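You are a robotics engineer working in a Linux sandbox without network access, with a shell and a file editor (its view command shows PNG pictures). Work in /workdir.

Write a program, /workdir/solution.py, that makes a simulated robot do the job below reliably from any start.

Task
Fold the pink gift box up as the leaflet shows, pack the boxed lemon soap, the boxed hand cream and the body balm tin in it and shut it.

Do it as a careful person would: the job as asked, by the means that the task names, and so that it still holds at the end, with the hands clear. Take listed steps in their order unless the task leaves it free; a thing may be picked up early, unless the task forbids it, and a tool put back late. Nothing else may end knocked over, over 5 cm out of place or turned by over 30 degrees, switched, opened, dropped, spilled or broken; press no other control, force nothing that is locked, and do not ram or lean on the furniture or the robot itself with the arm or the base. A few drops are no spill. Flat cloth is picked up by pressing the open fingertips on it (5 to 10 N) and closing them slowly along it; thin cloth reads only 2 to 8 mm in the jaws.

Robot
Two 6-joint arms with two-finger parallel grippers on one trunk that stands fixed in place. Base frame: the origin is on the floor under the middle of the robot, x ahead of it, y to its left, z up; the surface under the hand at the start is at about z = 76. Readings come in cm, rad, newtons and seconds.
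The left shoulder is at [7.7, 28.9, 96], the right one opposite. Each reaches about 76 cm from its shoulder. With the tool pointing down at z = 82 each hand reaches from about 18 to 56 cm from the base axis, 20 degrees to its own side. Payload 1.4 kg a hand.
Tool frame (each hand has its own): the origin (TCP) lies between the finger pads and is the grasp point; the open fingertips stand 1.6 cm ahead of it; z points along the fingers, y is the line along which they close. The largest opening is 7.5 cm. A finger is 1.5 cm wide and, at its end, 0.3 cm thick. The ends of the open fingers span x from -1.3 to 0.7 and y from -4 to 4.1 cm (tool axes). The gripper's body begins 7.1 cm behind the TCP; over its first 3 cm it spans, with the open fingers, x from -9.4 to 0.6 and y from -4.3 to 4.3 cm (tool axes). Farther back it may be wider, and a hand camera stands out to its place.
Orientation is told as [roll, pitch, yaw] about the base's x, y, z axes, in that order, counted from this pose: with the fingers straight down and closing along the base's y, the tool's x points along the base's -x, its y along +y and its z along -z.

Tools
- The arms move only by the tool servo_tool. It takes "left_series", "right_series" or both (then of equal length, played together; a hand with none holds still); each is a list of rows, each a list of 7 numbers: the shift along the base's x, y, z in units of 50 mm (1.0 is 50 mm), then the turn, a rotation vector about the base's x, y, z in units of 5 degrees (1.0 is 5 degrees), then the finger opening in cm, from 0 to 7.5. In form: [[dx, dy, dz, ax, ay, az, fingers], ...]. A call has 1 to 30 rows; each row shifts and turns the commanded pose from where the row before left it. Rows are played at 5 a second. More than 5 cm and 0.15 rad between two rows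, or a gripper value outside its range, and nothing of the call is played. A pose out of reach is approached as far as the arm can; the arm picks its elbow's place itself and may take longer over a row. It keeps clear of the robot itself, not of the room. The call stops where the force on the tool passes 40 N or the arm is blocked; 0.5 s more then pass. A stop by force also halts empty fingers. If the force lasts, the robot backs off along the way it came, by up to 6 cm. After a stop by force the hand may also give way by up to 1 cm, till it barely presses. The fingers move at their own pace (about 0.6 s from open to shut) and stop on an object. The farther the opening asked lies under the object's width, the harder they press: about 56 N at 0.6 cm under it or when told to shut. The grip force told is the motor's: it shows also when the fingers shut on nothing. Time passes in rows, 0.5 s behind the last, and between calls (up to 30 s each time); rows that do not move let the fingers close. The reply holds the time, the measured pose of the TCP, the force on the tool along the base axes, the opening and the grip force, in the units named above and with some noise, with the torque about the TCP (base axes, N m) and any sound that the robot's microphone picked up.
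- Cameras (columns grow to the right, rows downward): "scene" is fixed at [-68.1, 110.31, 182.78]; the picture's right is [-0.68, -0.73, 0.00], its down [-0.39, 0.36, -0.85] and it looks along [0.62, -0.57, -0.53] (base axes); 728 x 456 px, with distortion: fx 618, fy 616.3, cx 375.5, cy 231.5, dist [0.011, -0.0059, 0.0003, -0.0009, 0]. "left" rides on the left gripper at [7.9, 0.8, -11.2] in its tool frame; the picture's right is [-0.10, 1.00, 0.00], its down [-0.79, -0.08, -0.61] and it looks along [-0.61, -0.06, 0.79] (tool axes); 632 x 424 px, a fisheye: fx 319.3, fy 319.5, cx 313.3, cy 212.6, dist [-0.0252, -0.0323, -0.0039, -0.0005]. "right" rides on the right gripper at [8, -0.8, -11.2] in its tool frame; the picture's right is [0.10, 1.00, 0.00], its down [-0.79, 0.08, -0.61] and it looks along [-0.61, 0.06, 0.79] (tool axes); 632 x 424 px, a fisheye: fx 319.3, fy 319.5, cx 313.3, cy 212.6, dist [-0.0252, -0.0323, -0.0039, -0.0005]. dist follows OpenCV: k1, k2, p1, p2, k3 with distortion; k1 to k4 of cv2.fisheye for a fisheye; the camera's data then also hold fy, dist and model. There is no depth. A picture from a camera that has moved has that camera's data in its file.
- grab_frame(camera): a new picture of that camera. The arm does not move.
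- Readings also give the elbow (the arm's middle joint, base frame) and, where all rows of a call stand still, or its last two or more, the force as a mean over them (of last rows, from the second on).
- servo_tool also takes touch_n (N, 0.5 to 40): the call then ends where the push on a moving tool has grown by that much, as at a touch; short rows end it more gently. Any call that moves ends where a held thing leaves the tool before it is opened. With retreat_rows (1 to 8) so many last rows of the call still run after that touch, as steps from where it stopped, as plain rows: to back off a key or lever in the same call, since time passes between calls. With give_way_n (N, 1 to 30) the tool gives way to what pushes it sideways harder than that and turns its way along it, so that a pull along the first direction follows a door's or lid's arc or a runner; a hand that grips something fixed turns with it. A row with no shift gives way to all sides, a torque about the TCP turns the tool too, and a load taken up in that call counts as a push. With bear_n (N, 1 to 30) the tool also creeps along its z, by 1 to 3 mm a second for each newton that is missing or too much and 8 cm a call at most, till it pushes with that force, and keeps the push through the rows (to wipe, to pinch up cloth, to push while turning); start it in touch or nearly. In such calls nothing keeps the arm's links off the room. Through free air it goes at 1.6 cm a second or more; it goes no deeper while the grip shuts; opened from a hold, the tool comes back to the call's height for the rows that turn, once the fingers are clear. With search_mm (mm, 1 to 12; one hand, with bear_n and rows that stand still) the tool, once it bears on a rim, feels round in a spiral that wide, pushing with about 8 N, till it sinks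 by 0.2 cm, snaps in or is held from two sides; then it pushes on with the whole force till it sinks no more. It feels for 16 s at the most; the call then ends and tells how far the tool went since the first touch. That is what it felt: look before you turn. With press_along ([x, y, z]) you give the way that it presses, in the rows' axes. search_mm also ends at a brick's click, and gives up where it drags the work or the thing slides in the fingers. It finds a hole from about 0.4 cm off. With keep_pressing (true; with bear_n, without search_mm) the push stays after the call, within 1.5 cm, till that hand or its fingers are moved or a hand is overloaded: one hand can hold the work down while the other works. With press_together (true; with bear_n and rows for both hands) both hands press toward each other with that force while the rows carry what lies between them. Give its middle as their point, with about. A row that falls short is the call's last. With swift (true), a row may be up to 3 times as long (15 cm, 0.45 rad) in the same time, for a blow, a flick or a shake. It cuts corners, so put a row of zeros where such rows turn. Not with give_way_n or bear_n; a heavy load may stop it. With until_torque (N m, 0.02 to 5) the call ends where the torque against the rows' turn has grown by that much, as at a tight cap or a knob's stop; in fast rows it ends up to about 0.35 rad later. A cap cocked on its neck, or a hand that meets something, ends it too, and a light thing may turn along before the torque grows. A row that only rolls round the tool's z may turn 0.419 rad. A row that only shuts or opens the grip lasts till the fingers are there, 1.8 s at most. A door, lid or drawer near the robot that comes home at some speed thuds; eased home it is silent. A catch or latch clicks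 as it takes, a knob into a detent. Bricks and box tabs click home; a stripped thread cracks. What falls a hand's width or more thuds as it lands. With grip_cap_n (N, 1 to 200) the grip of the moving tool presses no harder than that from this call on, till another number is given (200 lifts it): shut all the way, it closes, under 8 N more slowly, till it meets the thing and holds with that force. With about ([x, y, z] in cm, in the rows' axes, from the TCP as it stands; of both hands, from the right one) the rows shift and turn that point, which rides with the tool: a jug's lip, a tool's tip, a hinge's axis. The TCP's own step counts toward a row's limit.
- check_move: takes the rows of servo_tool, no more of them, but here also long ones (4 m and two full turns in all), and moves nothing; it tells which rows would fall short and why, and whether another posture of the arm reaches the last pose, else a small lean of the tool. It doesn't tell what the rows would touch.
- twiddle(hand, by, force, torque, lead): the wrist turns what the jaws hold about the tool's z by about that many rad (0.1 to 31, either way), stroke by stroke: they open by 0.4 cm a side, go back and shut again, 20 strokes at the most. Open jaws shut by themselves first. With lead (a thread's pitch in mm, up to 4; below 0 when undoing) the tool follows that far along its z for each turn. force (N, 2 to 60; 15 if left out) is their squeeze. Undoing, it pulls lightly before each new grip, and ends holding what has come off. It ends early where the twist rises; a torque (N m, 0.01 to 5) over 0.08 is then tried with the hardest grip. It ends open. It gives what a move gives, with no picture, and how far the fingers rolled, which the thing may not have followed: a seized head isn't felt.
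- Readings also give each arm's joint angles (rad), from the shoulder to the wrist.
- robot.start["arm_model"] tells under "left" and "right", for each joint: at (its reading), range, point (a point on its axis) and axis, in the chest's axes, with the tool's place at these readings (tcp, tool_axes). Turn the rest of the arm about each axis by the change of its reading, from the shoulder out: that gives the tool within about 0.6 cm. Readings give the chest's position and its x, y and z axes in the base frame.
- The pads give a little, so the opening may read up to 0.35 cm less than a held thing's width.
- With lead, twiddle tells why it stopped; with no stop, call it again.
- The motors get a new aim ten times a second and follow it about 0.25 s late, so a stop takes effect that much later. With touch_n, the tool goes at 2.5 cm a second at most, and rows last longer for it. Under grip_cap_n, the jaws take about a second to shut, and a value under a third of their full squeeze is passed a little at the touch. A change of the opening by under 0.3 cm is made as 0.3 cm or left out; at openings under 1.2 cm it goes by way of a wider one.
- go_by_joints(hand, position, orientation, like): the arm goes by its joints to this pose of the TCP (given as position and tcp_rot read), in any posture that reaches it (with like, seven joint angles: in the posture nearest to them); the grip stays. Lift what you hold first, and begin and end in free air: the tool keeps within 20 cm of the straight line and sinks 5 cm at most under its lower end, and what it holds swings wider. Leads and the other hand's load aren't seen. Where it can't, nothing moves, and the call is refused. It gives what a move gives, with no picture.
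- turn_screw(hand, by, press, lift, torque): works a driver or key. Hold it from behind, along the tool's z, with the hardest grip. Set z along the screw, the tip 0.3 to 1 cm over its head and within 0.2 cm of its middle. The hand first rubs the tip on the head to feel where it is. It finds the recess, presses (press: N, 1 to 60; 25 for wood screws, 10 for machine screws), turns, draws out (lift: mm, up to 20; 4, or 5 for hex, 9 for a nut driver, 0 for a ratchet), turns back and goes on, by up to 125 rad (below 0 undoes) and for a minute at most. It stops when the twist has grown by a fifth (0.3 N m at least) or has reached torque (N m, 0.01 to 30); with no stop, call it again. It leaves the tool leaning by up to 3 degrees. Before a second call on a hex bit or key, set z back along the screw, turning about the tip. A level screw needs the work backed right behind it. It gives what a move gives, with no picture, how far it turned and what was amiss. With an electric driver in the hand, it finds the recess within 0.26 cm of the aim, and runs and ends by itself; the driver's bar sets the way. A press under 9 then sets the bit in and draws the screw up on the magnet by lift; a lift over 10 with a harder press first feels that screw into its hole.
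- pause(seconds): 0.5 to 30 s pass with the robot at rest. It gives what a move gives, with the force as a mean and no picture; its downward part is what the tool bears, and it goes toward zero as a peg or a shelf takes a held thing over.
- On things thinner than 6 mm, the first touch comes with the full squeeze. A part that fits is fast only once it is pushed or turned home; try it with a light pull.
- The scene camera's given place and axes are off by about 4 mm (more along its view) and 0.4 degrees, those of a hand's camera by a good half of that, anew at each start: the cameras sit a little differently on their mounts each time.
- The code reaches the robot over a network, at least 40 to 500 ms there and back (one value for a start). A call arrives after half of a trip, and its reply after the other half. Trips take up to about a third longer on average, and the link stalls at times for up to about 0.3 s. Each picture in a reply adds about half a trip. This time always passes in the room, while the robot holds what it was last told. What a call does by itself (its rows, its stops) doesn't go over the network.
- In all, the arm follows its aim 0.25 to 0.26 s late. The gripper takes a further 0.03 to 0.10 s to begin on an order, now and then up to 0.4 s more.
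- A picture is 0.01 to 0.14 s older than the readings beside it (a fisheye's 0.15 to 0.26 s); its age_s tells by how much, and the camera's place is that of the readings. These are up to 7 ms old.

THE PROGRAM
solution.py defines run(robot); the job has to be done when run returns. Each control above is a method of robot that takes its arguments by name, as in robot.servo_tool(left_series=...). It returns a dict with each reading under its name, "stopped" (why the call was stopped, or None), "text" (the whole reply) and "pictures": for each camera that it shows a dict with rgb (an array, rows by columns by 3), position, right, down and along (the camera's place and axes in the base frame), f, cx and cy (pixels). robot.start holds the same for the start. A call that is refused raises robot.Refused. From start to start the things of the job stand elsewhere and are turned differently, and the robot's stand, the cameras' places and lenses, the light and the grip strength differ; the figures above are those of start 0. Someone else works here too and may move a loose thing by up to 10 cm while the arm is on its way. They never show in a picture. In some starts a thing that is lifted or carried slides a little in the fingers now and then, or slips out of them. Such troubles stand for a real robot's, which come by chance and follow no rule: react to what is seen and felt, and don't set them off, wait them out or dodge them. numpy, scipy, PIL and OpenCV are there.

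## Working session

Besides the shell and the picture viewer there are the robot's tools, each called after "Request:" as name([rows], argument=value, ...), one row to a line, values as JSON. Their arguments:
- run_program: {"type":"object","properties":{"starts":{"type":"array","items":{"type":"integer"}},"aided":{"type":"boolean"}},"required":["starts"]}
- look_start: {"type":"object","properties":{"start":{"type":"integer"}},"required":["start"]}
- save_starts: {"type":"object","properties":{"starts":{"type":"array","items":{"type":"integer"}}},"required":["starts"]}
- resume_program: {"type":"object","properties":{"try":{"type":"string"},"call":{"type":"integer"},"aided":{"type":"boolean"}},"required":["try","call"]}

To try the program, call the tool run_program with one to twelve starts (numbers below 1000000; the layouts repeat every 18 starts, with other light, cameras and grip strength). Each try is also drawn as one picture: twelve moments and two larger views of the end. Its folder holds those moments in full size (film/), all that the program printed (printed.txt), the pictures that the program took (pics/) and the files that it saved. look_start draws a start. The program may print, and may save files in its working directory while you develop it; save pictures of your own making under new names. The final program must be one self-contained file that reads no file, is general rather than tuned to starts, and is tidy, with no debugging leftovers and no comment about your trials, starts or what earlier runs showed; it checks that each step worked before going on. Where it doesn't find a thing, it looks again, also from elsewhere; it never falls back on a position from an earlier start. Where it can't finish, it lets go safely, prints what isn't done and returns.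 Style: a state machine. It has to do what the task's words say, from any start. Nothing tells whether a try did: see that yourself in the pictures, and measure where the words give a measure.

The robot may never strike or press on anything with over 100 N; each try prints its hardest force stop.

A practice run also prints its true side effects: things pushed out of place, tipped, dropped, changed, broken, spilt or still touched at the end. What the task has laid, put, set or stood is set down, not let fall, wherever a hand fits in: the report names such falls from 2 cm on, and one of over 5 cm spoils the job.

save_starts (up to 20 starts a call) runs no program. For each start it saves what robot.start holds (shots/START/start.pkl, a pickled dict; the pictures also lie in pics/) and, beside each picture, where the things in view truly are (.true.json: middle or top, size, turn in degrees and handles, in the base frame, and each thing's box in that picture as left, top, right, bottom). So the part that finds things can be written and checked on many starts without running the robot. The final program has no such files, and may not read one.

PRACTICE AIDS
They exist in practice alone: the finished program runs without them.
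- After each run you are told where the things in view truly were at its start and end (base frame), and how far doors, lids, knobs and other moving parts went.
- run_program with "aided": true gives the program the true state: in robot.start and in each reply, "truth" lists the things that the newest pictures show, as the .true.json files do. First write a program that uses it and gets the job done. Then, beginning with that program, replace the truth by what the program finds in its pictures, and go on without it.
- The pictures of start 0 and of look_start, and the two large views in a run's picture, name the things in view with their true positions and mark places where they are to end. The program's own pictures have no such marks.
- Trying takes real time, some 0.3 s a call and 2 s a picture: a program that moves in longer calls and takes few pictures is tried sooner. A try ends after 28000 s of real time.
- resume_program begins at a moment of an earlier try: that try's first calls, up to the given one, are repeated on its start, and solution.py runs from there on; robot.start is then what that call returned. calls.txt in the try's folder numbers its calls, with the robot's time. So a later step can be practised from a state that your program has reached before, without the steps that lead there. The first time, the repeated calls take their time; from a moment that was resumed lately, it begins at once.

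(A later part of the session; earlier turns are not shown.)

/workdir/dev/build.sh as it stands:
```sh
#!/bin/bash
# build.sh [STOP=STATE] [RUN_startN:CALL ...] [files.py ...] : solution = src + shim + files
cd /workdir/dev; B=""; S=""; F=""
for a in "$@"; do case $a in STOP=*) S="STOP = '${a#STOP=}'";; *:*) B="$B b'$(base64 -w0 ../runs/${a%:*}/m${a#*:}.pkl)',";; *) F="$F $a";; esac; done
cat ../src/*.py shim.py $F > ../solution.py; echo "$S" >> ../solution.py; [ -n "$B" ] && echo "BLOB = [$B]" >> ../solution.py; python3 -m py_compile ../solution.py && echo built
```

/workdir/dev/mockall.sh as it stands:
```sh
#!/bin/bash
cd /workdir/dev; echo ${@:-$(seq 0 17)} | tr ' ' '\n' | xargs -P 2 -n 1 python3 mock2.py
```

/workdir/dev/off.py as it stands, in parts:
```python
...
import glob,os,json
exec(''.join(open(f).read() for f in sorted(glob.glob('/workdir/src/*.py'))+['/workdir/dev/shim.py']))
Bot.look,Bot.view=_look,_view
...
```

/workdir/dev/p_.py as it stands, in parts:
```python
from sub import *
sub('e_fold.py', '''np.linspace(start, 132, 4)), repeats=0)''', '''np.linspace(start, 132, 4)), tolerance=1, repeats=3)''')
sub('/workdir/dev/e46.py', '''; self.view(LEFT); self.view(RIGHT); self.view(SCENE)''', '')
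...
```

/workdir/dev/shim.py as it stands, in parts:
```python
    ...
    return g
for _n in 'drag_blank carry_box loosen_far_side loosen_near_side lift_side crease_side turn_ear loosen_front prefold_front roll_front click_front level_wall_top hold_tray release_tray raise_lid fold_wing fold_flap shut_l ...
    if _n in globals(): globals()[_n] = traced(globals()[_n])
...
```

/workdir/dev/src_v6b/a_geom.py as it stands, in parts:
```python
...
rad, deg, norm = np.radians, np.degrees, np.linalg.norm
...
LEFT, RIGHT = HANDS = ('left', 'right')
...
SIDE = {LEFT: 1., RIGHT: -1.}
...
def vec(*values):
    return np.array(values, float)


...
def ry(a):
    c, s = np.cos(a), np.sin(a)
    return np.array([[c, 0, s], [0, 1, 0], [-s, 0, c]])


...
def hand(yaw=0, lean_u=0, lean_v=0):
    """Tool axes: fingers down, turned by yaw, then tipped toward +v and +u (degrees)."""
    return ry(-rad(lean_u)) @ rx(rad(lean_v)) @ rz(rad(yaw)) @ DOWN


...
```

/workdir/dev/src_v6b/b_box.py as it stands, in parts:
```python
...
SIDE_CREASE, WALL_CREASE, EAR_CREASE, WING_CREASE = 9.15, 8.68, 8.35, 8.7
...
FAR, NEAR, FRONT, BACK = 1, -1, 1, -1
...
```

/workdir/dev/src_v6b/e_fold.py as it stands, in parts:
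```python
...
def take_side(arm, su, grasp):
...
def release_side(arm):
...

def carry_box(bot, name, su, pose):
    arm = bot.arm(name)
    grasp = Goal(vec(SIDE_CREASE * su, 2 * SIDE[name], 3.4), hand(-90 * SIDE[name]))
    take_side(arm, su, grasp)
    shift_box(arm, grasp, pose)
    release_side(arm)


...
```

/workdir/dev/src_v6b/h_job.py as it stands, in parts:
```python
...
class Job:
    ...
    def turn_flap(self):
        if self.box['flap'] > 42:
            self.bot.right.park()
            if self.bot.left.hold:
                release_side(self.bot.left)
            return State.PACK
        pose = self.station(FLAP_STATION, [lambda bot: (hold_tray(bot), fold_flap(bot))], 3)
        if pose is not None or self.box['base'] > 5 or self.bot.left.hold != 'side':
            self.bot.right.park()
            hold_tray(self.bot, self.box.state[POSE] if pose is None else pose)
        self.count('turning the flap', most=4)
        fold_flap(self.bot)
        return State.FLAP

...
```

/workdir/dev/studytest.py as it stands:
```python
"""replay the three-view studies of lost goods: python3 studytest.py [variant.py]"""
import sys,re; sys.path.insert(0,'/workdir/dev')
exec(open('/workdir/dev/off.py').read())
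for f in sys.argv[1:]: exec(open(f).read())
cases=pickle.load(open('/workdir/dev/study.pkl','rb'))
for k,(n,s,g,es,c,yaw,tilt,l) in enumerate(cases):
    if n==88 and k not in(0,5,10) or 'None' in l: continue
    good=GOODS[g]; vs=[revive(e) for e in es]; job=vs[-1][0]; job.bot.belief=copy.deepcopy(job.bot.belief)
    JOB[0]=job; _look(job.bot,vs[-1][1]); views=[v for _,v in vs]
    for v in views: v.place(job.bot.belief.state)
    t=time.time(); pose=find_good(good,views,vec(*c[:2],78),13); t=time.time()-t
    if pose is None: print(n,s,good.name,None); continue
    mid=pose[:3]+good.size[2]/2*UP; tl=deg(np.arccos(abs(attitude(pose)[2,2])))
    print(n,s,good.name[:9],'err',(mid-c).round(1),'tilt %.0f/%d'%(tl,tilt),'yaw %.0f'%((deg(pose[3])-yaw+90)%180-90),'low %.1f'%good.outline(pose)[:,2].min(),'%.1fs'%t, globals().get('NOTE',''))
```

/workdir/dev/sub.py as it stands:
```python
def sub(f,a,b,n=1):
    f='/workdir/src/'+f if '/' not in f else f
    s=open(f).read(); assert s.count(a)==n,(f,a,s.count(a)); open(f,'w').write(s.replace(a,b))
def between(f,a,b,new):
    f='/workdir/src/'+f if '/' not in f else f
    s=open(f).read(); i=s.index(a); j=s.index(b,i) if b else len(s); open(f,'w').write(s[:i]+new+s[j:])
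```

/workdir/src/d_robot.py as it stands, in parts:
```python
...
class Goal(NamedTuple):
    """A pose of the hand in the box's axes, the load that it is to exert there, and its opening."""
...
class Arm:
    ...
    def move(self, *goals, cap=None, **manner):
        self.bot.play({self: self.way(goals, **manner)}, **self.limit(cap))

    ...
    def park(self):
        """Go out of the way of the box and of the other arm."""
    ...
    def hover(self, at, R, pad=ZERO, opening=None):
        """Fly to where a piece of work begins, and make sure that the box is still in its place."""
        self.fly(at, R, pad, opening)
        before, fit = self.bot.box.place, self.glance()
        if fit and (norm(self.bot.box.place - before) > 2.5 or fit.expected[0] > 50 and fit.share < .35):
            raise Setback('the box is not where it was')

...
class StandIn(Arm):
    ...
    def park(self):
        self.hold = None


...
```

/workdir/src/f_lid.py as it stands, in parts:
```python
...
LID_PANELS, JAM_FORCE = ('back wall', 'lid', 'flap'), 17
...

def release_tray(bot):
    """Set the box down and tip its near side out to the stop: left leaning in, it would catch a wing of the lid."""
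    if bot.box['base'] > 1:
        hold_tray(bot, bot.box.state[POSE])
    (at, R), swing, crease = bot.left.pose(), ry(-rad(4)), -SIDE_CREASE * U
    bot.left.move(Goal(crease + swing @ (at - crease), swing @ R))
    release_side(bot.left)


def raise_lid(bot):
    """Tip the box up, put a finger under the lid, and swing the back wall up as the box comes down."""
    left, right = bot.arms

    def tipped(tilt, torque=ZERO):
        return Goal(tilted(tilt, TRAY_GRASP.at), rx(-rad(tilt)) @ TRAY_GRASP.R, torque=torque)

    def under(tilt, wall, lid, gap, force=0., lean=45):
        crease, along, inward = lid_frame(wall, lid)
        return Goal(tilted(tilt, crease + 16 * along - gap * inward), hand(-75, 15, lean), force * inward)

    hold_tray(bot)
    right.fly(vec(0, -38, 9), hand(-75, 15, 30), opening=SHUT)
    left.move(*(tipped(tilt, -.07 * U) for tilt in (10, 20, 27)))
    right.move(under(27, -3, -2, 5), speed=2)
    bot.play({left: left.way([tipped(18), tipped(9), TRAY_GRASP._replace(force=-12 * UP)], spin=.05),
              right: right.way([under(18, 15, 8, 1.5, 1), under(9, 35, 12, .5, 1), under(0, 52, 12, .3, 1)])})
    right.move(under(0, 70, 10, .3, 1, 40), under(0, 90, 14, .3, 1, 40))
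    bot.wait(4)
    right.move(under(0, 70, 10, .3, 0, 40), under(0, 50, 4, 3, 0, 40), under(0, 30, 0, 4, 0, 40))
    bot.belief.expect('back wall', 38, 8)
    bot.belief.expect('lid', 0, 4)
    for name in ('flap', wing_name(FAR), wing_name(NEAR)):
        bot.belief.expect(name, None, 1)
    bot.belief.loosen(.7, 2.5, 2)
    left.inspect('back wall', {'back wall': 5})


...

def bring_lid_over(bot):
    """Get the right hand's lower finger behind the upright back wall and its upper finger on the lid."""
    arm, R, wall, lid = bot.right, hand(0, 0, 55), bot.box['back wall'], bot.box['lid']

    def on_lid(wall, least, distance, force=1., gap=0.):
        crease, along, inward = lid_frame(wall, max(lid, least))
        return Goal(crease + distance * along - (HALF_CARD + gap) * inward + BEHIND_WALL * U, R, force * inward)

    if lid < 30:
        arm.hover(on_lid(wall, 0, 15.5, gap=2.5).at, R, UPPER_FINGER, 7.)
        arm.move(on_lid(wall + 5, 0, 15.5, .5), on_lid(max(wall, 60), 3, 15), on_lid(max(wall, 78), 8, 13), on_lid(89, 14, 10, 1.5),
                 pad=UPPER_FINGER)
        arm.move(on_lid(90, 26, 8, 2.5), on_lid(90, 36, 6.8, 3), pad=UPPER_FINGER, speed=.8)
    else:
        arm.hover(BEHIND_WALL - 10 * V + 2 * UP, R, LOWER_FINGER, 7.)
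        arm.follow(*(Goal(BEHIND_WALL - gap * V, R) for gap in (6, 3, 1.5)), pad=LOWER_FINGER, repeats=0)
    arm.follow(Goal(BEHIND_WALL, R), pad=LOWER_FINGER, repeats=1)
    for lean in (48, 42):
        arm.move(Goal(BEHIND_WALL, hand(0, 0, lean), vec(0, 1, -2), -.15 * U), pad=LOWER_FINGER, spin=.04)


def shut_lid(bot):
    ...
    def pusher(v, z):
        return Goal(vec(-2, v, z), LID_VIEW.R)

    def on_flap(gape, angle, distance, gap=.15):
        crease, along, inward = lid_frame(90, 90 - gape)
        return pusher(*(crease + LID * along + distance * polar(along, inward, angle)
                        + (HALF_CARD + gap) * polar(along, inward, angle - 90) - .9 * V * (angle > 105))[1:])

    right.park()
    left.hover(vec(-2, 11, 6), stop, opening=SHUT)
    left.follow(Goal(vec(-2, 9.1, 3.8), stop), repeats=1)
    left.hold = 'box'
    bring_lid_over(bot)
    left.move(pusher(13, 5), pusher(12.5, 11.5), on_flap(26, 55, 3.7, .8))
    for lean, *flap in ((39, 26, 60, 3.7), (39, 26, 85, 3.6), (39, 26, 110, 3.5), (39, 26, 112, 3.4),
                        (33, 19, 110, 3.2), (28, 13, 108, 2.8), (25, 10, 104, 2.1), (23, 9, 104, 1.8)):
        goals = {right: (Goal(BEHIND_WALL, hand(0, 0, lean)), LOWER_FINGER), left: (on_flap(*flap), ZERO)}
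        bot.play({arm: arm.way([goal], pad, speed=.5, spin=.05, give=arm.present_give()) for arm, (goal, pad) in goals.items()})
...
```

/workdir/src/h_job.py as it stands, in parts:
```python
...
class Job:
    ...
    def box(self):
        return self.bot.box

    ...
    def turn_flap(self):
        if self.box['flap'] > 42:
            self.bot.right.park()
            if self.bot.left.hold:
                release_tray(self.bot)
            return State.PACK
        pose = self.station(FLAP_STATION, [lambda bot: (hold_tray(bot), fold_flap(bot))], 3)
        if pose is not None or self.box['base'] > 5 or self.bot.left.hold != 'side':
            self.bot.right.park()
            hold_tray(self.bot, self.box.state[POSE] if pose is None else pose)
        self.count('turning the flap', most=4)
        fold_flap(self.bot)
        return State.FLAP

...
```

```bash
cd /workdir/dev; export OMP_NUM_THREADS=1; cat > /tmp/ed.py <<'E'
from sub import *
between('f_lid.py','def release_tray(bot):','def raise_lid(bot):','')
sub('h_job.py','''        if self.box['flap'] > 42:
''','''        if self.box['flap'] > 42 and self.box['base'] < 5:
''')
sub('h_job.py','release_tray(self.bot)','release_side(self.bot.left)')
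sub('e_fold.py','''def carry_box(bot, name, su, pose):
    arm = bot.arm(name)
    grasp = Goal(vec(SIDE_CREASE * su, 2 * SIDE[name], 3.4), hand(-90 * SIDE[name]))
''','''def side_grasp(name, su):
    return Goal(vec(SIDE_CREASE * su, 2 * SIDE[name], 3.4), hand(-90 * SIDE[name]))


def carry_box(bot, name, su, pose):
    arm, grasp = bot.arm(name), side_grasp(name, su)
''')
sub('f_lid.py','''def bring_lid_over(bot):
''','''def spread_side(bot):
    """Tip the near side of the filled box out to its stop: if it leant in, it would catch a wing of the lid."""
    grasp, swing, crease = side_grasp(LEFT, NEAR), ry(-rad(4)), -SIDE_CREASE * U
    take_side(bot.left, NEAR, grasp)
    bot.left.move(Goal(crease + swing @ (grasp.at - crease), swing @ grasp.R))
    release_side(bot.left)


def bring_lid_over(bot):
''')
sub('f_lid.py','''    right.park()
    left.hover(vec(-2, 11, 6)''','''    spread_side(bot)
    left.hover(vec(-2, 11, 6)''')
sub('/workdir/dev/shim.py',"hold_tray release_tray raise_lid","hold_tray spread_side raise_lid")
E
PYTHONPATH=. python3 /tmp/ed.py; ./build.sh 113_start234:590
```

```text
built
```

Request:
resume_program(try="113_start234", call=590, aided=true)

```text
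start 234: the program ran to its end; ended at 1210 s after 51 calls; force stops 0; side effects: none; picture: runs/117_start234/film.png
truly, at the start (base frame, cm): pink gift box middle [43.7, -10.3, 76.1], turned 151.0 degrees; boxed lemon soap middle [68.1, -18.4, 78.3], turned 91.0 degrees; pink gift box inside top [43.7, -10.4, 76.3], turned 151.0 degrees; boxed hand cream middle [68.4, -4.4, 78.3], turned 91.0 degrees; body balm tin middle [68.7, 8.0, 78.2], turned 89.0 degrees; pink gift box back wall middle [38.2, -20.0, 76.1], turned to -0.0 degrees (shut 90.0, open 0.0); pink gift box lid middle [33.0, -29.4, 76.1], turned to -0.0 degrees (shut 90.0, open 0.0); pink gift box right front ear middle [39.1, 5.3, 76.1], turned to -0.0 degrees (shut 90.0, open 0.0); pink gift box right back ear middle [28.1, -14.2, 76.1], turned to 0.0 degrees (shut 90.0, open 0.0); pink gift box right lid wing middle [23.5, -24.4, 76.1], turned to 0.0 degrees (shut 90.0, open 0.0); pink gift box right side middle [33.5, -4.5, 76.1], turned to 0.0 degrees (shut 90.0, open 0.0); pink gift box left lid wing middle [42.1, -34.9, 76.1], turned to 0.0 degrees (shut 90.0, open 0.0); pink gift box left back ear middle [48.4, -25.7, 76.1], turned to 0.0 degrees (shut 90.0, open 0.0); pink gift box lid flap middle [27.9, -38.3, 76.1], turned to 0.0 degrees (shut 90.0, open 0.0); pink gift box front wall middle [49.3, -0.5, 76.1], turned to -0.0 degrees (shut 90.0, open 0.0); pink gift box wall top middle [50.7, 2.0, 76.1], turned to -0.0 degrees (shut 90.0, open 0.0)
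truly, at the end (base frame, cm): pink gift box middle [32.5, -2.1, 76.1], turned 177.0 degrees; pink gift box wall top middle [33.0, 6.3, 81.3], turned to 86.7 degrees (shut 90.0, open 0.0); pink gift box right front ear middle [26.7, 6.6, 78.7], turned to 89.6 degrees (shut 90.0, open 0.0); pink gift box front wall middle [33.0, 6.6, 78.7], turned to 89.4 degrees (shut 90.0, open 0.0); pink gift box inner wall middle [32.9, 5.9, 78.8], turned to 92.5 degrees (shut 90.0, open 0.0); pink gift box lid flap middle [32.9, 5.5, 78.9], turned to 87.8 degrees (shut 90.0, open 0.0); pink gift box right lid wing middle [23.8, -1.9, 79.1], turned to 88.8 degrees (shut 90.0, open 0.0); pink gift box right side middle [23.3, -1.6, 78.7], turned to 89.3 degrees (shut 90.0, open 0.0); pink gift box lid middle [32.5, -2.7, 81.1], turned to 92.2 degrees (shut 90.0, open 0.0); pink gift box back wall middle [32.0, -10.8, 78.7], turned to 88.7 degrees (shut 90.0, open 0.0); pink gift box right back ear middle [25.7, -10.0, 78.7], turned to 89.5 degrees (shut 90.0, open 0.0); pink gift box left side middle [41.7, -2.6, 78.7], turned to 89.3 degrees (shut 90.0, open 0.0); gift box leaflet middle [48.7, 46.3, 89.3], turned -72.0 degrees
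truly, parts that move: pink gift box back wall turns from 90 (shut) to 0 (open) degrees: -0 at the start, -0 to 90.6 on the way, 88.7 at the end; pink gift box lid turns from 90 (shut) to 0 (open) degrees: -0 at the start, -0.6 to 92.2 on the way, 92.2 at the end; pink gift box right front ear turns from 90 (shut) to 0 (open) degrees: -0 at the start, -0 to 89.6 on the way, 89.6 at the end; pink gift box right back ear turns from 90 (shut) to 0 (open) degrees: 0 at the start, 0 to 91.6 on the way, 89.5 at the end; pink gift box right lid wing turns from 90 (shut) to 0 (open) degrees: 0 at the start, 0 to 88.9 on the way, 88.8 at the end; pink gift box right side turns from 90 (shut) to 0 (open) degrees: 0 at the start, 0 to 91.5 on the way, 89.3 at the end; pink gift box left lid wing turns from 90 (shut) to 0 (open) degrees: 0 at the start, 0 to 89.7 on the way, 89.4 at the end; pink gift box left back ear turns from 90 (shut) to 0 (open) degrees: 0 at the start, 0 to 91.7 on the way, 89.5 at the end
```

```bash
cd /workdir; cut -c1-150 runs/117_start234/log.txt; cd dev; export OMP_NUM_THREADS=1; ./build.sh; ./mockall.sh
```

```text
> shut_lid @590 t1122
> spread_side @590 t1122
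  look@594 l 176/220 s4 e[ 0.2  0.2 -0.3] wt72/88
  look@602 l 182/199 s8 e[ 0.3  0.2 -0.4] wt73/88
  = fw89 wt88 iw92 bw37 f55 Fs89 Ffe90? Fbe87 Fw90? Ns89 Nfe90 Nbe87 Nw89 [32.7 -2.  -6. ]
  look@605 l 190/248 s5 e[ 0.3  0.2 -0.3] fw86/89 wt73/88
  look@609 r 44/51 s1 e[ 0.3  0.2 -0.3] fw86/89 wt73/88
  = fw89 wt87 iw92? bw89 l92 f88 Fs89 Ffe90? Fbe90 Fw89 Ns89 Nfe90? Nbe90 Nw89 [32.5 -2.1 -3. ]
> lid_stays_shut @633 t1198
  ? l 45/45 sd1.6 93/92
  look@638 l 229/249 s5 e[ 0.4  0.1 -0.3] fw86/89 wt73/87
  ? l 45/45 sd1.6 93/92
  = fw89 wt87 iw92? bw89 l92 f88 Fs89 Ffe90? Fbe90? Fw89 Ns89 Nfe90? Nbe90 Nw89 [32.5 -2.1 -3. ]
END DONE calls 641 sim 1210 real 78 fw89 wt87 iw92? bw89 l92 f88 Fs89 Ffe90? Fbe90? Fw89 Ns89 Nfe90? Nbe90 Nw89
built
0 ok END DONE calls 566 sim 1017 real 19
2 ok END DONE calls 511 sim 943 real 14
1 ok END DONE calls 528 sim 943 real 56
3 ok END DONE calls 504 sim 907 real 26
4 ok END DONE calls 490 sim 890 real 13
5 ok END DONE calls 495 sim 898 real 13
6 ok END DONE calls 489 sim 890 real 14
7 ok END DONE calls 499 sim 917 real 14
8 ok END DONE calls 488 sim 889 real 14
10 ok END DONE calls 510 sim 926 real 15
11 ok END DONE calls 500 sim 900 real 17
9 ok END DONE calls 531 sim 951 real 47
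13 ok END DONE calls 496 sim 890 real 15
12 ok END DONE calls 509 sim 931 real 26
14 ok END DONE calls 499 sim 897 real 15
15 ok END DONE calls 498 sim 904 real 14
16 ok END DONE calls 527 sim 952 real 18
17 ok END DONE calls 511 sim 916 real 16
```

```bash
cd /workdir/dev; export OMP_NUM_THREADS=1; cat > /tmp/ed.py <<'E'
from sub import *
sub('f_lid.py','''    spread_side(bot)
    left.hover(vec(-2, 11, 6)''','''    right.park()
    if bot.box['lid'] < 30:
        spread_side(bot)
    left.hover(vec(-2, 11, 6)''')
E
PYTHONPATH=. python3 /tmp/ed.py; ./build.sh; ./mockall.sh 0 7
```

```text
built
7 ok END DONE calls 499 sim 917 real 14
0 ok END DONE calls 566 sim 1017 real 18
```

Request:
run_program(starts=[300,301,302,303,304,305,306,307,308,309,310,311], aided=true)

```text
start 300: the program ran to its end; ended at 1043 s after 555 calls; force stops 0; side effects: none; picture: runs/118_start300/film.png
truly, at the start (base frame, cm): pink gift box middle [33.8, -4.4, 76.1], turned 158.0 degrees; boxed lemon soap middle [54.6, -5.2, 78.3], turned -90.0 degrees; pink gift box inside top [33.7, -4.5, 76.3], turned 158.0 degrees; boxed hand cream middle [54.1, -19.2, 78.3], turned -90.0 degrees; body balm tin middle [53.6, -31.7, 78.2], turned -92.0 degrees; pink gift box right front ear middle [27.3, 10.5, 76.1], turned to -0.0 degrees (shut 90.0, open 0.0); pink gift box right side middle [23.0, 0.1, 76.1], turned to 0.0 degrees (shut 90.0, open 0.0); pink gift box front wall middle [38.1, 6.0, 76.1], turned to -0.0 degrees (shut 90.0, open 0.0); pink gift box wall top middle [39.2, 8.7, 76.1], turned to -0.0 degrees (shut 90.0, open 0.0); pink gift box inner wall middle [40.3, 11.3, 76.1], turned to -0.0 degrees (shut 90.0, open 0.0); pink gift box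 lid middle [25.5, -24.6, 76.1], turned to 0.0 degrees (shut 90.0, open 0.0); pink gift box left lid wing middle [35.2, -29.0, 76.1], turned to 0.0 degrees (shut 90.0, open 0.0); pink gift box right back ear middle [18.7, -10.2, 76.1], turned to 0.0 degrees (shut 90.0, open 0.0); pink gift box lid flap middle [21.6, -34.1, 76.1], turned to 0.0 degrees (shut 90.0, open 0.0); pink gift box back wall middle [29.5, -14.8, 76.1], turned to -0.0 degrees (shut 90.0, open 0.0); pink gift box left back ear middle [40.4, -19.2, 76.1], turned to 0.0 degrees (shut 90.0, open 0.0)
truly, at the end (base frame, cm): pink gift box middle [32.8, -8.3, 76.1], turned 171.0 degrees; pink gift box wall top middle [34.1, -0.1, 81.3], turned to 82.4 degrees (shut 90.0, open 0.0); pink gift box back wall middle [31.4, -16.9, 78.7], turned to 89.7 degrees (shut 90.0, open 0.0); pink gift box left back ear middle [37.7, -17.6, 78.7], turned to 89.6 degrees (shut 90.0, open 0.0); pink gift box front wall middle [34.1, 0.3, 78.7], turned to 89.5 degrees (shut 90.0, open 0.0); pink gift box inner wall middle [34.0, -0.5, 78.8], turned to 96.7 degrees (shut 90.0, open 0.0); pink gift box right back ear middle [25.2, -15.6, 78.7], turned to 89.6 degrees (shut 90.0, open 0.0); gift box leaflet middle [39.2, 43.9, 89.3], turned -100.0 degrees; pink gift box right side middle [23.7, -6.9, 78.7], turned to 89.4 degrees (shut 90.0, open 0.0); pink gift box right lid wing middle [24.1, -7.2, 79.0], turned to 89.4 degrees (shut 90.0, open 0.0); pink gift box lid middle [32.7, -8.8, 81.0], turned to 91.8 degrees (shut 90.0, open 0.0); pink gift box left lid wing middle [41.3, -9.9, 79.0], turned to 89.2 degrees (shut 90.0, open 0.0); pink gift box left side middle [41.8, -9.8, 78.7], turned to 89.4 degrees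 (shut 90.0, open 0.0); gift board middle [54.3, -17.7, 76.5], turned -93.0 degrees
truly, parts that move: pink gift box right front ear turns from 90 (shut) to 0 (open) degrees: -0 at the start, -23.7 to 152.2 on the way, 89.6 at the end; pink gift box right side turns from 90 (shut) to 0 (open) degrees: 0 at the start, 0 to 144.9 on the way, 89.4 at the end; pink gift box front wall turns from 90 (shut) to 0 (open) degrees: -0 at the start, -0.1 to 90.8 on the way, 89.5 at the end; pink gift box wall top turns from 90 (shut) to 0 (open) degrees: -0 at the start, -0.1 to 85.1 on the way, 82.4 at the end; pink gift box inner wall turns from 90 (shut) to 0 (open) degrees: -0 at the start, -0 to 127.3 on the way, 96.7 at the end; pink gift box lid turns from 90 (shut) to 0 (open) degrees: 0 at the start, -1.1 to 91.8 on the way, 91.8 at the end; pink gift box left lid wing turns from 90 (shut) to 0 (open) degrees: 0 at the start, -0.8 to 154 on the way, 89.2 at the end; pink gift box right back ear turns from 90 (shut) to 0 (open) degrees: 0 at the start, -23.7 to 149.9 on the way, 89.6 at the end

start 301: the program ran to its end; ended at 1092 s after 554 calls; force stops 0; side effects: none; picture: runs/118_start301/film.png
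truly, at the start (base frame, cm): pink gift box middle [31.8, 6.3, 76.1], turned 156.0 degrees; boxed lemon soap middle [56.9, 12.6, 78.3], turned -93.0 degrees; pink gift box inside top [31.8, 6.1, 76.3], turned 156.0 degrees; boxed hand cream middle [55.8, -1.4, 78.3], turned -93.0 degrees; body balm tin middle [54.8, -13.8, 78.2], turned -95.0 degrees; pink gift box left lid wing middle [32.3, -18.4, 76.1], turned to 0.0 degrees (shut 90.0, open 0.0); pink gift box lid middle [22.7, -13.7, 76.1], turned to -0.0 degrees (shut 90.0, open 0.0); pink gift box left back ear middle [37.8, -8.7, 76.1], turned to 0.0 degrees (shut 90.0, open 0.0); pink gift box back wall middle [27.2, -3.9, 76.1], turned to -0.0 degrees (shut 90.0, open 0.0); pink gift box lid flap middle [18.5, -23.0, 76.1], turned to 0.0 degrees (shut 90.0, open 0.0); pink gift box right side middle [21.2, 11.2, 76.1], turned to 0.0 degrees (shut 90.0, open 0.0); pink gift box right front ear middle [25.9, 21.4, 76.1], turned to -0.0 degrees (shut 90.0, open 0.0); pink gift box right lid wing middle [12.9, -9.5, 76.1], turned to 0.0 degrees (shut 90.0, open 0.0); pink gift box right back ear middle [16.6, 1.0, 76.1], turned to 0.0 degrees (shut 90.0, open 0.0); pink gift box front wall middle [36.5, 16.5, 76.1], turned to -0.0 degrees (shut 90.0, open 0.0); pink gift box left side middle [42.5, 1.4, 76.1], turned to -0.0 degrees (shut 90.0, open 0.0)
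truly, at the end (base frame, cm): pink gift box middle [32.8, -2.1, 76.1], turned 180.0 degrees; pink gift box wall top middle [32.8, 6.2, 81.3], turned to 83.8 degrees (shut 90.0, open 0.0); pink gift box right front ear middle [26.6, 6.3, 78.7], turned to 89.6 degrees (shut 90.0, open 0.0); pink gift box front wall middle [32.8, 6.6, 78.7], turned to 89.5 degrees (shut 90.0, open 0.0); pink gift box inner wall middle [32.8, 5.8, 78.8], turned to 95.3 degrees (shut 90.0, open 0.0); pink gift box right lid wing middle [24.0, -2.3, 79.0], turned to 89.5 degrees (shut 90.0, open 0.0); pink gift box right side middle [23.6, -2.1, 78.7], turned to 89.4 degrees (shut 90.0, open 0.0); pink gift box lid middle [32.8, -2.6, 81.0], turned to 91.7 degrees (shut 90.0, open 0.0); pink gift box back wall middle [32.7, -10.8, 78.7], turned to 89.8 degrees (shut 90.0, open 0.0); pink gift box right back ear middle [26.4, -10.4, 78.7], turned to 89.6 degrees (shut 90.0, open 0.0); pink gift box left side middle [41.9, -2.2, 78.7], turned to 89.4 degrees (shut 90.0, open 0.0); gift box leaflet middle [43.0, 47.9, 89.3], turned -91.0 degrees; gift board middle [55.9, 0.1, 76.5], turned -95.0 degrees
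truly, parts that move: pink gift box left lid wing turns from 90 (shut) to 0 (open) degrees: 0 at the start, -0.1 to 155.7 on the way, 90.2 at the end; pink gift box lid turns from 90 (shut) to 0 (open) degrees: -0 at the start, -2.1 to 91.7 on the way, 91.7 at the end; pink gift box left back ear turns from 90 (shut) to 0 (open) degrees: 0 at the start, -27 to 150.4 on the way, 89.6 at the end; pink gift box back wall turns from 90 (shut) to 0 (open) degrees: -0 at the start, -2 to 90.5 on the way, 89.8 at the end; pink gift box lid flap turns from 90 (shut) to 0 (open) degrees: 0 at the start, -13.3 to 115.7 on the way, 88.5 at the end; pink gift box right side turns from 90 (shut) to 0 (open) degrees: 0 at the start, 0 to 140.3 on the way, 89.4 at the end; pink gift box right front ear turns from 90 (shut) to 0 (open) degrees: -0 at the start, -11.7 to 150.8 on the way, 89.6 at the end; pink gift box right lid wing turns from 90 (shut) to 0 (open) degrees: 0 at the start, -0.4 to 154.3 on the way, 89.5 at the end

start 302: the program ran to its end; ended at 1058 s after 539 calls; force stops 0; side effects: none; picture: runs/118_start302/film.png
truly, at the start (base frame, cm): pink gift box middle [39.0, -9.6, 76.1], turned 170.0 degrees; boxed lemon soap middle [61.9, 11.3, 78.3], turned -91.0 degrees; pink gift box inside top [38.9, -9.8, 76.3], turned 170.0 degrees; boxed hand cream middle [61.1, -2.7, 78.3], turned -91.0 degrees; body balm tin middle [60.5, -15.2, 78.2], turned -93.0 degrees; gift box leaflet middle [44.6, 47.3, 89.3], turned -102.0 degrees; pink gift box back wall middle [36.9, -20.7, 76.1], turned to -0.0 degrees (shut 90.0, open 0.0); pink gift box right back ear middle [25.4, -18.5, 76.1], turned to 0.0 degrees (shut 90.0, open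 0.0); pink gift box lid middle [35.0, -31.2, 76.1], turned to 0.0 degrees (shut 90.0, open 0.0); pink gift box right lid wing middle [24.4, -29.6, 76.1], turned to 0.0 degrees (shut 90.0, open 0.0); pink gift box right side middle [27.4, -7.5, 76.1], turned to 0.0 degrees (shut 90.0, open 0.0); pink gift box left back ear middle [48.4, -22.8, 76.1], turned to 0.0 degrees (shut 90.0, open 0.0); pink gift box left lid wing middle [45.4, -33.5, 76.1], turned to 0.0 degrees (shut 90.0, open 0.0); pink gift box lid flap middle [33.1, -41.3, 76.1], turned to 0.0 degrees (shut 90.0, open 0.0); pink gift box left side middle [50.5, -11.8, 76.1], turned to 0.0 degrees (shut 90.0, open 0.0); pink gift box front wall middle [41.0, 1.4, 76.1], turned to -0.0 degrees (shut 90.0, open 0.0)
truly, at the end (base frame, cm): pink gift box middle [33.3, -6.2, 76.1], turned -176.0 degrees; pink gift box wall top middle [32.7, 2.1, 81.3], turned to 84.3 degrees (shut 90.0, open 0.0); pink gift box right front ear middle [26.4, 1.7, 78.7], turned to 89.6 degrees (shut 90.0, open 0.0); pink gift box front wall middle [32.6, 2.5, 78.7], turned to 89.5 degrees (shut 90.0, open 0.0); pink gift box inner wall middle [32.7, 1.8, 78.8], turned to 94.9 degrees (shut 90.0, open 0.0); pink gift box lid flap middle [32.7, 1.4, 78.9], turned to 89.2 degrees (shut 90.0, open 0.0); pink gift box back wall middle [33.9, -14.8, 78.7], turned to 89.8 degrees (shut 90.0, open 0.0); pink gift box right back ear middle [27.5, -15.0, 78.7], turned to 89.6 degrees (shut 90.0, open 0.0); pink gift box right lid wing middle [24.6, -7.0, 79.2], turned to 89.2 degrees (shut 90.0, open 0.0); pink gift box lid middle [33.3, -6.7, 81.1], turned to 90.9 degrees (shut 90.0, open 0.0); pink gift box right side middle [24.1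, -6.8, 78.7], turned to 89.3 degrees (shut 90.0, open 0.0); gift box leaflet middle [44.6, 47.3, 89.3], turned -102.0 degrees; pink gift box left lid wing middle [42.0, -5.8, 79.2], turned to 89.5 degrees (shut 90.0, open 0.0); pink gift box left side middle [42.4, -5.5, 78.7], turned to 89.3 degrees (shut 90.0, open 0.0)
truly, parts that move: pink gift box back wall turns from 90 (shut) to 0 (open) degrees: -0 at the start, -2 to 90.5 on the way, 89.8 at the end; pink gift box right back ear turns from 90 (shut) to 0 (open) degrees: 0 at the start, -18 to 150.2 on the way, 89.6 at the end; pink gift box lid turns from 90 (shut) to 0 (open) degrees: 0 at the start, -1.1 to 90.9 on the way, 90.9 at the end; pink gift box right lid wing turns from 90 (shut) to 0 (open) degrees: 0 at the start, 0 to 153.8 on the way, 89.2 at the end; pink gift box right side turns from 90 (shut) to 0 (open) degrees: 0 at the start, 0 to 142.8 on the way, 89.3 at the end; pink gift box left back ear turns from 90 (shut) to 0 (open) degrees: 0 at the start, -27.9 to 149 on the way, 89.6 at the end; pink gift box left lid wing turns from 90 (shut) to 0 (open) degrees: 0 at the start, -0.5 to 155.1 on the way, 89.5 at the end; pink gift box lid flap turns from 90 (shut) to 0 (open) degrees: 0 at the start, -17.6 to 111.8 on the way, 89.2 at the end

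start 303: the program ran to its end; ended at 1118 s after 536 calls; force stops 0; side effects: none; picture: runs/118_start303/film.png
truly, at the start (base frame, cm): pink gift box middle [35.4, 8.5, 76.1], turned 168.0 degrees; boxed lemon soap middle [57.7, 16.4, 78.3], turned -92.0 degrees; pink gift box inside top [35.3, 8.4, 76.3], turned 168.0 degrees; boxed hand cream middle [56.7, 2.4, 78.3], turned -92.0 degrees; body balm tin middle [55.9, -10.1, 78.2], turned -94.0 degrees; pink gift box right side middle [23.9, 10.9, 76.1], turned to 0.0 degrees (shut 90.0, open 0.0); pink gift box right lid wing middle [20.4, -11.1, 76.1], turned to 0.0 degrees (shut 90.0, open 0.0); pink gift box lid middle [30.9, -12.9, 76.1], turned to 0.0 degrees (shut 90.0, open 0.0); pink gift box back wall middle [33.1, -2.5, 76.1], turned to -0.0 degrees (shut 90.0, open 0.0); pink gift box right back ear middle [21.7, 0.0, 76.1], turned to 0.0 degrees (shut 90.0, open 0.0); pink gift box right front ear middle [26.2, 21.9, 76.1], turned to -0.0 degrees (shut 90.0, open 0.0); pink gift box front wall middle [37.7, 19.5, 76.1], turned to -0.0 degrees (shut 90.0, open 0.0); pink gift box wall top middle [38.2, 22.3, 76.1], turned to -0.0 degrees (shut 90.0, open 0.0); pink gift box inner wall middle [38.8, 25.1, 76.1], turned to -0.0 degrees (shut 90.0, open 0.0); pink gift box lid flap middle [28.9, -23.0, 76.1], turned to 0.0 degrees (shut 90.0, open 0.0); pink gift box left lid wing middle [41.3, -15.4, 76.1], turned to 0.0 degrees (shut 90.0, open 0.0)
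truly, at the end (base frame, cm): pink gift box middle [32.7, -2.5, 76.1], turned 179.0 degrees; pink gift box wall top middle [32.8, 5.8, 81.3], turned to 83.9 degrees (shut 90.0, open 0.0); pink gift box right front ear middle [26.5, 5.9, 78.7], turned to 89.6 degrees (shut 90.0, open 0.0); pink gift box front wall middle [32.8, 6.2, 78.7], turned to 89.5 degrees (shut 90.0, open 0.0); pink gift box inner wall middle [32.8, 5.4, 78.8], turned to 95.2 degrees (shut 90.0, open 0.0); pink gift box lid flap middle [32.8, 5.0, 78.8], turned to 86.5 degrees (shut 90.0, open 0.0); pink gift box right side middle [23.5, -2.4, 78.7], turned to 89.4 degrees (shut 90.0, open 0.0); pink gift box right lid wing middle [23.9, -2.8, 79.1], turned to 89.1 degrees (shut 90.0, open 0.0); pink gift box lid middle [32.6, -3.2, 81.1], turned to 93.3 degrees (shut 90.0, open 0.0); pink gift box back wall middle [32.5, -11.3, 78.7], turned to 87.8 degrees (shut 90.0, open 0.0); pink gift box right back ear middle [26.2, -10.8, 78.7], turned to 89.5 degrees (shut 90.0, open 0.0); pink gift box left lid wing middle [41.3, -3.1, 79.1], turned to 90.7 degrees (shut 90.0, open 0.0); pink gift box left side middle [41.8, -2.7, 78.7], turned to 89.4 degrees (shut 90.0, open 0.0); gift box leaflet middle [40.6, 54.0, 89.3], turned -97.0 degrees; gift board middle [56.8, 3.9, 76.5], turned -94.0 degrees; rubber mallet middle [63.0, -43.5, 78.9], turned 2.0 degrees
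truly, parts that move: pink gift box right side turns from 90 (shut) to 0 (open) degrees: 0 at the start, 0 to 142.7 on the way, 89.4 at the end; pink gift box right lid wing turns from 90 (shut) to 0 (open) degrees: 0 at the start, 0 to 153.4 on the way, 89.1 at the end; pink gift box lid turns from 90 (shut) to 0 (open) degrees: 0 at the start, -1.1 to 93.3 on the way, 93.3 at the end; pink gift box back wall turns from 90 (shut) to 0 (open) degrees: -0 at the start, -1.9 to 90.5 on the way, 87.8 at the end; pink gift box right back ear turns from 90 (shut) to 0 (open) degrees: 0 at the start, -17.9 to 149.6 on the way, 89.5 at the end; pink gift box right front ear turns from 90 (shut) to 0 (open) degrees: -0 at the start, -17.9 to 149.9 on the way, 89.6 at the end; pink gift box front wall turns from 90 (shut) to 0 (open) degrees: -0 at the start, -0.1 to 90.7 on the way, 89.5 at the end; pink gift box wall top turns from 90 (shut) to 0 (open) degrees: -0 at the start, -0.1 to 86.3 on the way, 83.9 at the end

start 304: the program ran to its end; ended at 1302 s after 585 calls; force stops 0; side effects: none; picture: runs/118_start304/film.png
truly, at the start (base frame, cm): pink gift box middle [29.8, -14.9, 76.1], turned -160.0 degrees; boxed lemon soap middle [56.6, 7.1, 78.3], turned -85.0 degrees; pink gift box inside top [29.9, -15.1, 76.3], turned -160.0 degrees; boxed hand cream middle [57.4, -6.9, 78.3], turned -85.0 degrees; body balm tin middle [58.0, -19.3, 78.2], turned -87.0 degrees; pink gift box back wall middle [33.8, -25.5, 76.1], turned to -0.0 degrees (shut 90.0, open 0.0); pink gift box inner wall middle [23.9, 0.9, 76.1], turned to 0.0 degrees (shut 90.0, open 0.0); pink gift box right back ear middle [22.8, -29.5, 76.1], turned to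 0.0 degrees (shut 90.0, open 0.0); pink gift box wall top middle [24.9, -1.7, 76.1], turned to -0.0 degrees (shut 90.0, open 0.0); pink gift box front wall middle [25.9, -4.4, 76.1], turned to -0.0 degrees (shut 90.0, open 0.0); pink gift box lid middle [37.5, -35.5, 76.1], turned to 0.0 degrees (shut 90.0, open 0.0); pink gift box left front ear middle [36.8, -0.3, 76.1], turned to -0.0 degrees (shut 90.0, open 0.0); pink gift box right side middle [18.8, -19.0, 76.1], turned to 0.0 degrees (shut 90.0, open 0.0); pink gift box right lid wing middle [27.6, -39.5, 76.1], turned to 0.0 degrees (shut 90.0, open 0.0); pink gift box left back ear middle [44.7, -21.3, 76.1], turned to 0.0 degrees (shut 90.0, open 0.0); pink gift box right front ear middle [14.9, -8.5, 76.1], turned to -0.0 degrees (shut 90.0, open 0.0)
truly, at the end (base frame, cm): pink gift box middle [33.2, -6.1, 76.1], turned -177.0 degrees; pink gift box wall top middle [32.8, 2.3, 81.3], turned to 83.9 degrees (shut 90.0, open 0.0); pink gift box right front ear middle [26.6, 1.9, 78.7], turned to 89.6 degrees (shut 90.0, open 0.0); pink gift box front wall middle [32.8, 2.6, 78.7], turned to 89.5 degrees (shut 90.0, open 0.0); pink gift box inner wall middle [32.8, 1.9, 78.8], turned to 95.2 degrees (shut 90.0, open 0.0); pink gift box lid flap middle [32.8, 1.6, 78.9], turned to 89.3 degrees (shut 90.0, open 0.0); gift box leaflet middle [45.3, 37.7, 89.3], turned -85.0 degrees; pink gift box back wall middle [33.7, -14.7, 78.7], turned to 89.9 degrees (shut 90.0, open 0.0); pink gift box right back ear middle [27.3, -14.7, 78.7], turned to 89.6 degrees (shut 90.0, open 0.0); pink gift box right lid wing middle [24.5, -6.7, 79.1], turned to 89.6 degrees (shut 90.0, open 0.0); pink gift box right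 side middle [24.1, -6.5, 78.7], turned to 89.3 degrees (shut 90.0, open 0.0); pink gift box lid middle [33.3, -6.6, 81.1], turned to 90.9 degrees (shut 90.0, open 0.0); pink gift box left side middle [42.4, -5.6, 78.7], turned to 89.3 degrees (shut 90.0, open 0.0)
truly, parts that move: pink gift box back wall turns from 90 (shut) to 0 (open) degrees: -0 at the start, -2 to 90.5 on the way, 89.9 at the end; pink gift box inner wall turns from 90 (shut) to 0 (open) degrees: 0 at the start, 0 to 128.3 on the way, 95.2 at the end; pink gift box right back ear turns from 90 (shut) to 0 (open) degrees: 0 at the start, -18.6 to 149.8 on the way, 89.6 at the end; pink gift box wall top turns from 90 (shut) to 0 (open) degrees: -0 at the start, -0.1 to 87.1 on the way, 83.9 at the end; pink gift box front wall turns from 90 (shut) to 0 (open) degrees: -0 at the start, -0.1 to 90.6 on the way, 89.5 at the end; pink gift box lid turns from 90 (shut) to 0 (open) degrees: 0 at the start, -1.1 to 90.9 on the way, 90.9 at the end; pink gift box left front ear turns from 90 (shut) to 0 (open) degrees: -0 at the start, -28.3 to 147 on the way, 89.6 at the end; pink gift box right side turns from 90 (shut) to 0 (open) degrees: 0 at the start, 0 to 143 on the way, 89.3 at the end

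start 305: the program ran to its end; ended at 1217 s after 564 calls; force stops 0; side effects: none; picture: runs/118_start305/film.png
truly, at the start (base frame, cm): pink gift box middle [38.4, -7.7, 76.1], turned -173.0 degrees; boxed lemon soap middle [59.6, -1.6, 78.3], turned -79.0 degrees; pink gift box inside top [38.4, -7.8, 76.3], turned -173.0 degrees; boxed hand cream middle [61.8, -15.4, 78.3], turned -79.0 degrees; body balm tin middle [63.9, -27.7, 78.2], turned -81.0 degrees; pink gift box right front ear middle [25.5, 2.2, 76.1], turned to -0.0 degrees (shut 90.0, open 0.0); pink gift box lid middle [40.9, -29.4, 76.1], turned to 0.0 degrees (shut 90.0, open 0.0); pink gift box right lid wing middle [30.4, -31.0, 76.1], turned to 0.0 degrees (shut 90.0, open 0.0); pink gift box back wall middle [39.7, -18.8, 76.1], turned to -0.0 degrees (shut 90.0, open 0.0); pink gift box wall top middle [36.7, 6.4, 76.1], turned to -0.0 degrees (shut 90.0, open 0.0); pink gift box front wall middle [37.1, 3.5, 76.1], turned to -0.0 degrees (shut 90.0, open 0.0); pink gift box right back ear middle [28.1, -20.1, 76.1], turned to 0.0 degrees (shut 90.0, open 0.0); pink gift box inner wall middle [36.4, 9.2, 76.1], turned to -0.0 degrees (shut 90.0, open 0.0); pink gift box right side middle [26.7, -9.0, 76.1], turned to 0.0 degrees (shut 90.0, open 0.0); pink gift box lid flap middle [42.1, -39.6, 76.1], turned to 0.0 degrees (shut 90.0, open 0.0); pink gift box left lid wing middle [51.6, -28.5, 76.1], turned to 0.0 degrees (shut 90.0, open 0.0)
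truly, at the end (base frame, cm): pink gift box middle [33.3, -6.2, 76.1], turned -179.0 degrees; pink gift box wall top middle [33.1, 2.1, 81.3], turned to 82.1 degrees (shut 90.0, open 0.0); pink gift box right front ear middle [26.8, 2.0, 78.7], turned to 89.6 degrees (shut 90.0, open 0.0); pink gift box front wall middle [33.1, 2.5, 78.7], turned to 89.5 degrees (shut 90.0, open 0.0); pink gift box inner wall middle [33.1, 1.8, 78.8], turned to 97.0 degrees (shut 90.0, open 0.0); pink gift box back wall middle [33.5, -14.9, 78.7], turned to 89.8 degrees (shut 90.0, open 0.0); pink gift box right back ear middle [27.2, -14.7, 78.7], turned to 89.6 degrees (shut 90.0, open 0.0); pink gift box right side middle [24.1, -6.4, 78.7], turned to 89.4 degrees (shut 90.0, open 0.0); pink gift box right lid wing middle [24.6, -6.7, 79.0], turned to 89.3 degrees (shut 90.0, open 0.0); pink gift box lid middle [33.3, -6.7, 81.0], turned to 91.8 degrees (shut 90.0, open 0.0); gift box leaflet middle [47.4, 42.1, 89.3], turned -96.0 degrees; pink gift box left lid wing middle [42.0, -6.2, 79.0], turned to 90.4 degrees (shut 90.0, open 0.0); pink gift box left side middle [42.5, -6.0, 78.7], turned to 89.4 degrees (shut 90.0, open 0.0); gift board middle [61.6, -13.9, 76.5], turned -81.0 degrees
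truly, parts that move: pink gift box right front ear turns from 90 (shut) to 0 (open) degrees: -0 at the start, -19.2 to 151.3 on the way, 89.6 at the end; pink gift box lid turns from 90 (shut) to 0 (open) degrees: 0 at the start, -1.8 to 91.8 on the way, 91.8 at the end; pink gift box right lid wing turns from 90 (shut) to 0 (open) degrees: 0 at the start, -0.2 to 153.4 on the way, 89.3 at the end; pink gift box back wall turns from 90 (shut) to 0 (open) degrees: -0 at the start, -2 to 90.5 on the way, 89.8 at the end; pink gift box wall top turns from 90 (shut) to 0 (open) degrees: -0 at the start, -0 to 84.9 on the way, 82.1 at the end; pink gift box front wall turns from 90 (shut) to 0 (open) degrees: -0 at the start, -0.1 to 90.6 on the way, 89.5 at the end; pink gift box right back ear turns from 90 (shut) to 0 (open) degrees: 0 at the start, -19.1 to 150.1 on the way, 89.6 at the end; pink gift box inner wall turns from 90 (shut) to 0 (open) degrees: -0 at the start, -0 to 128.5 on the way, 97 at the end

start 306: the program ran to its end; ended at 1259 s after 646 calls; force stops 0; side effects: none; picture: runs/118_start306/film.png
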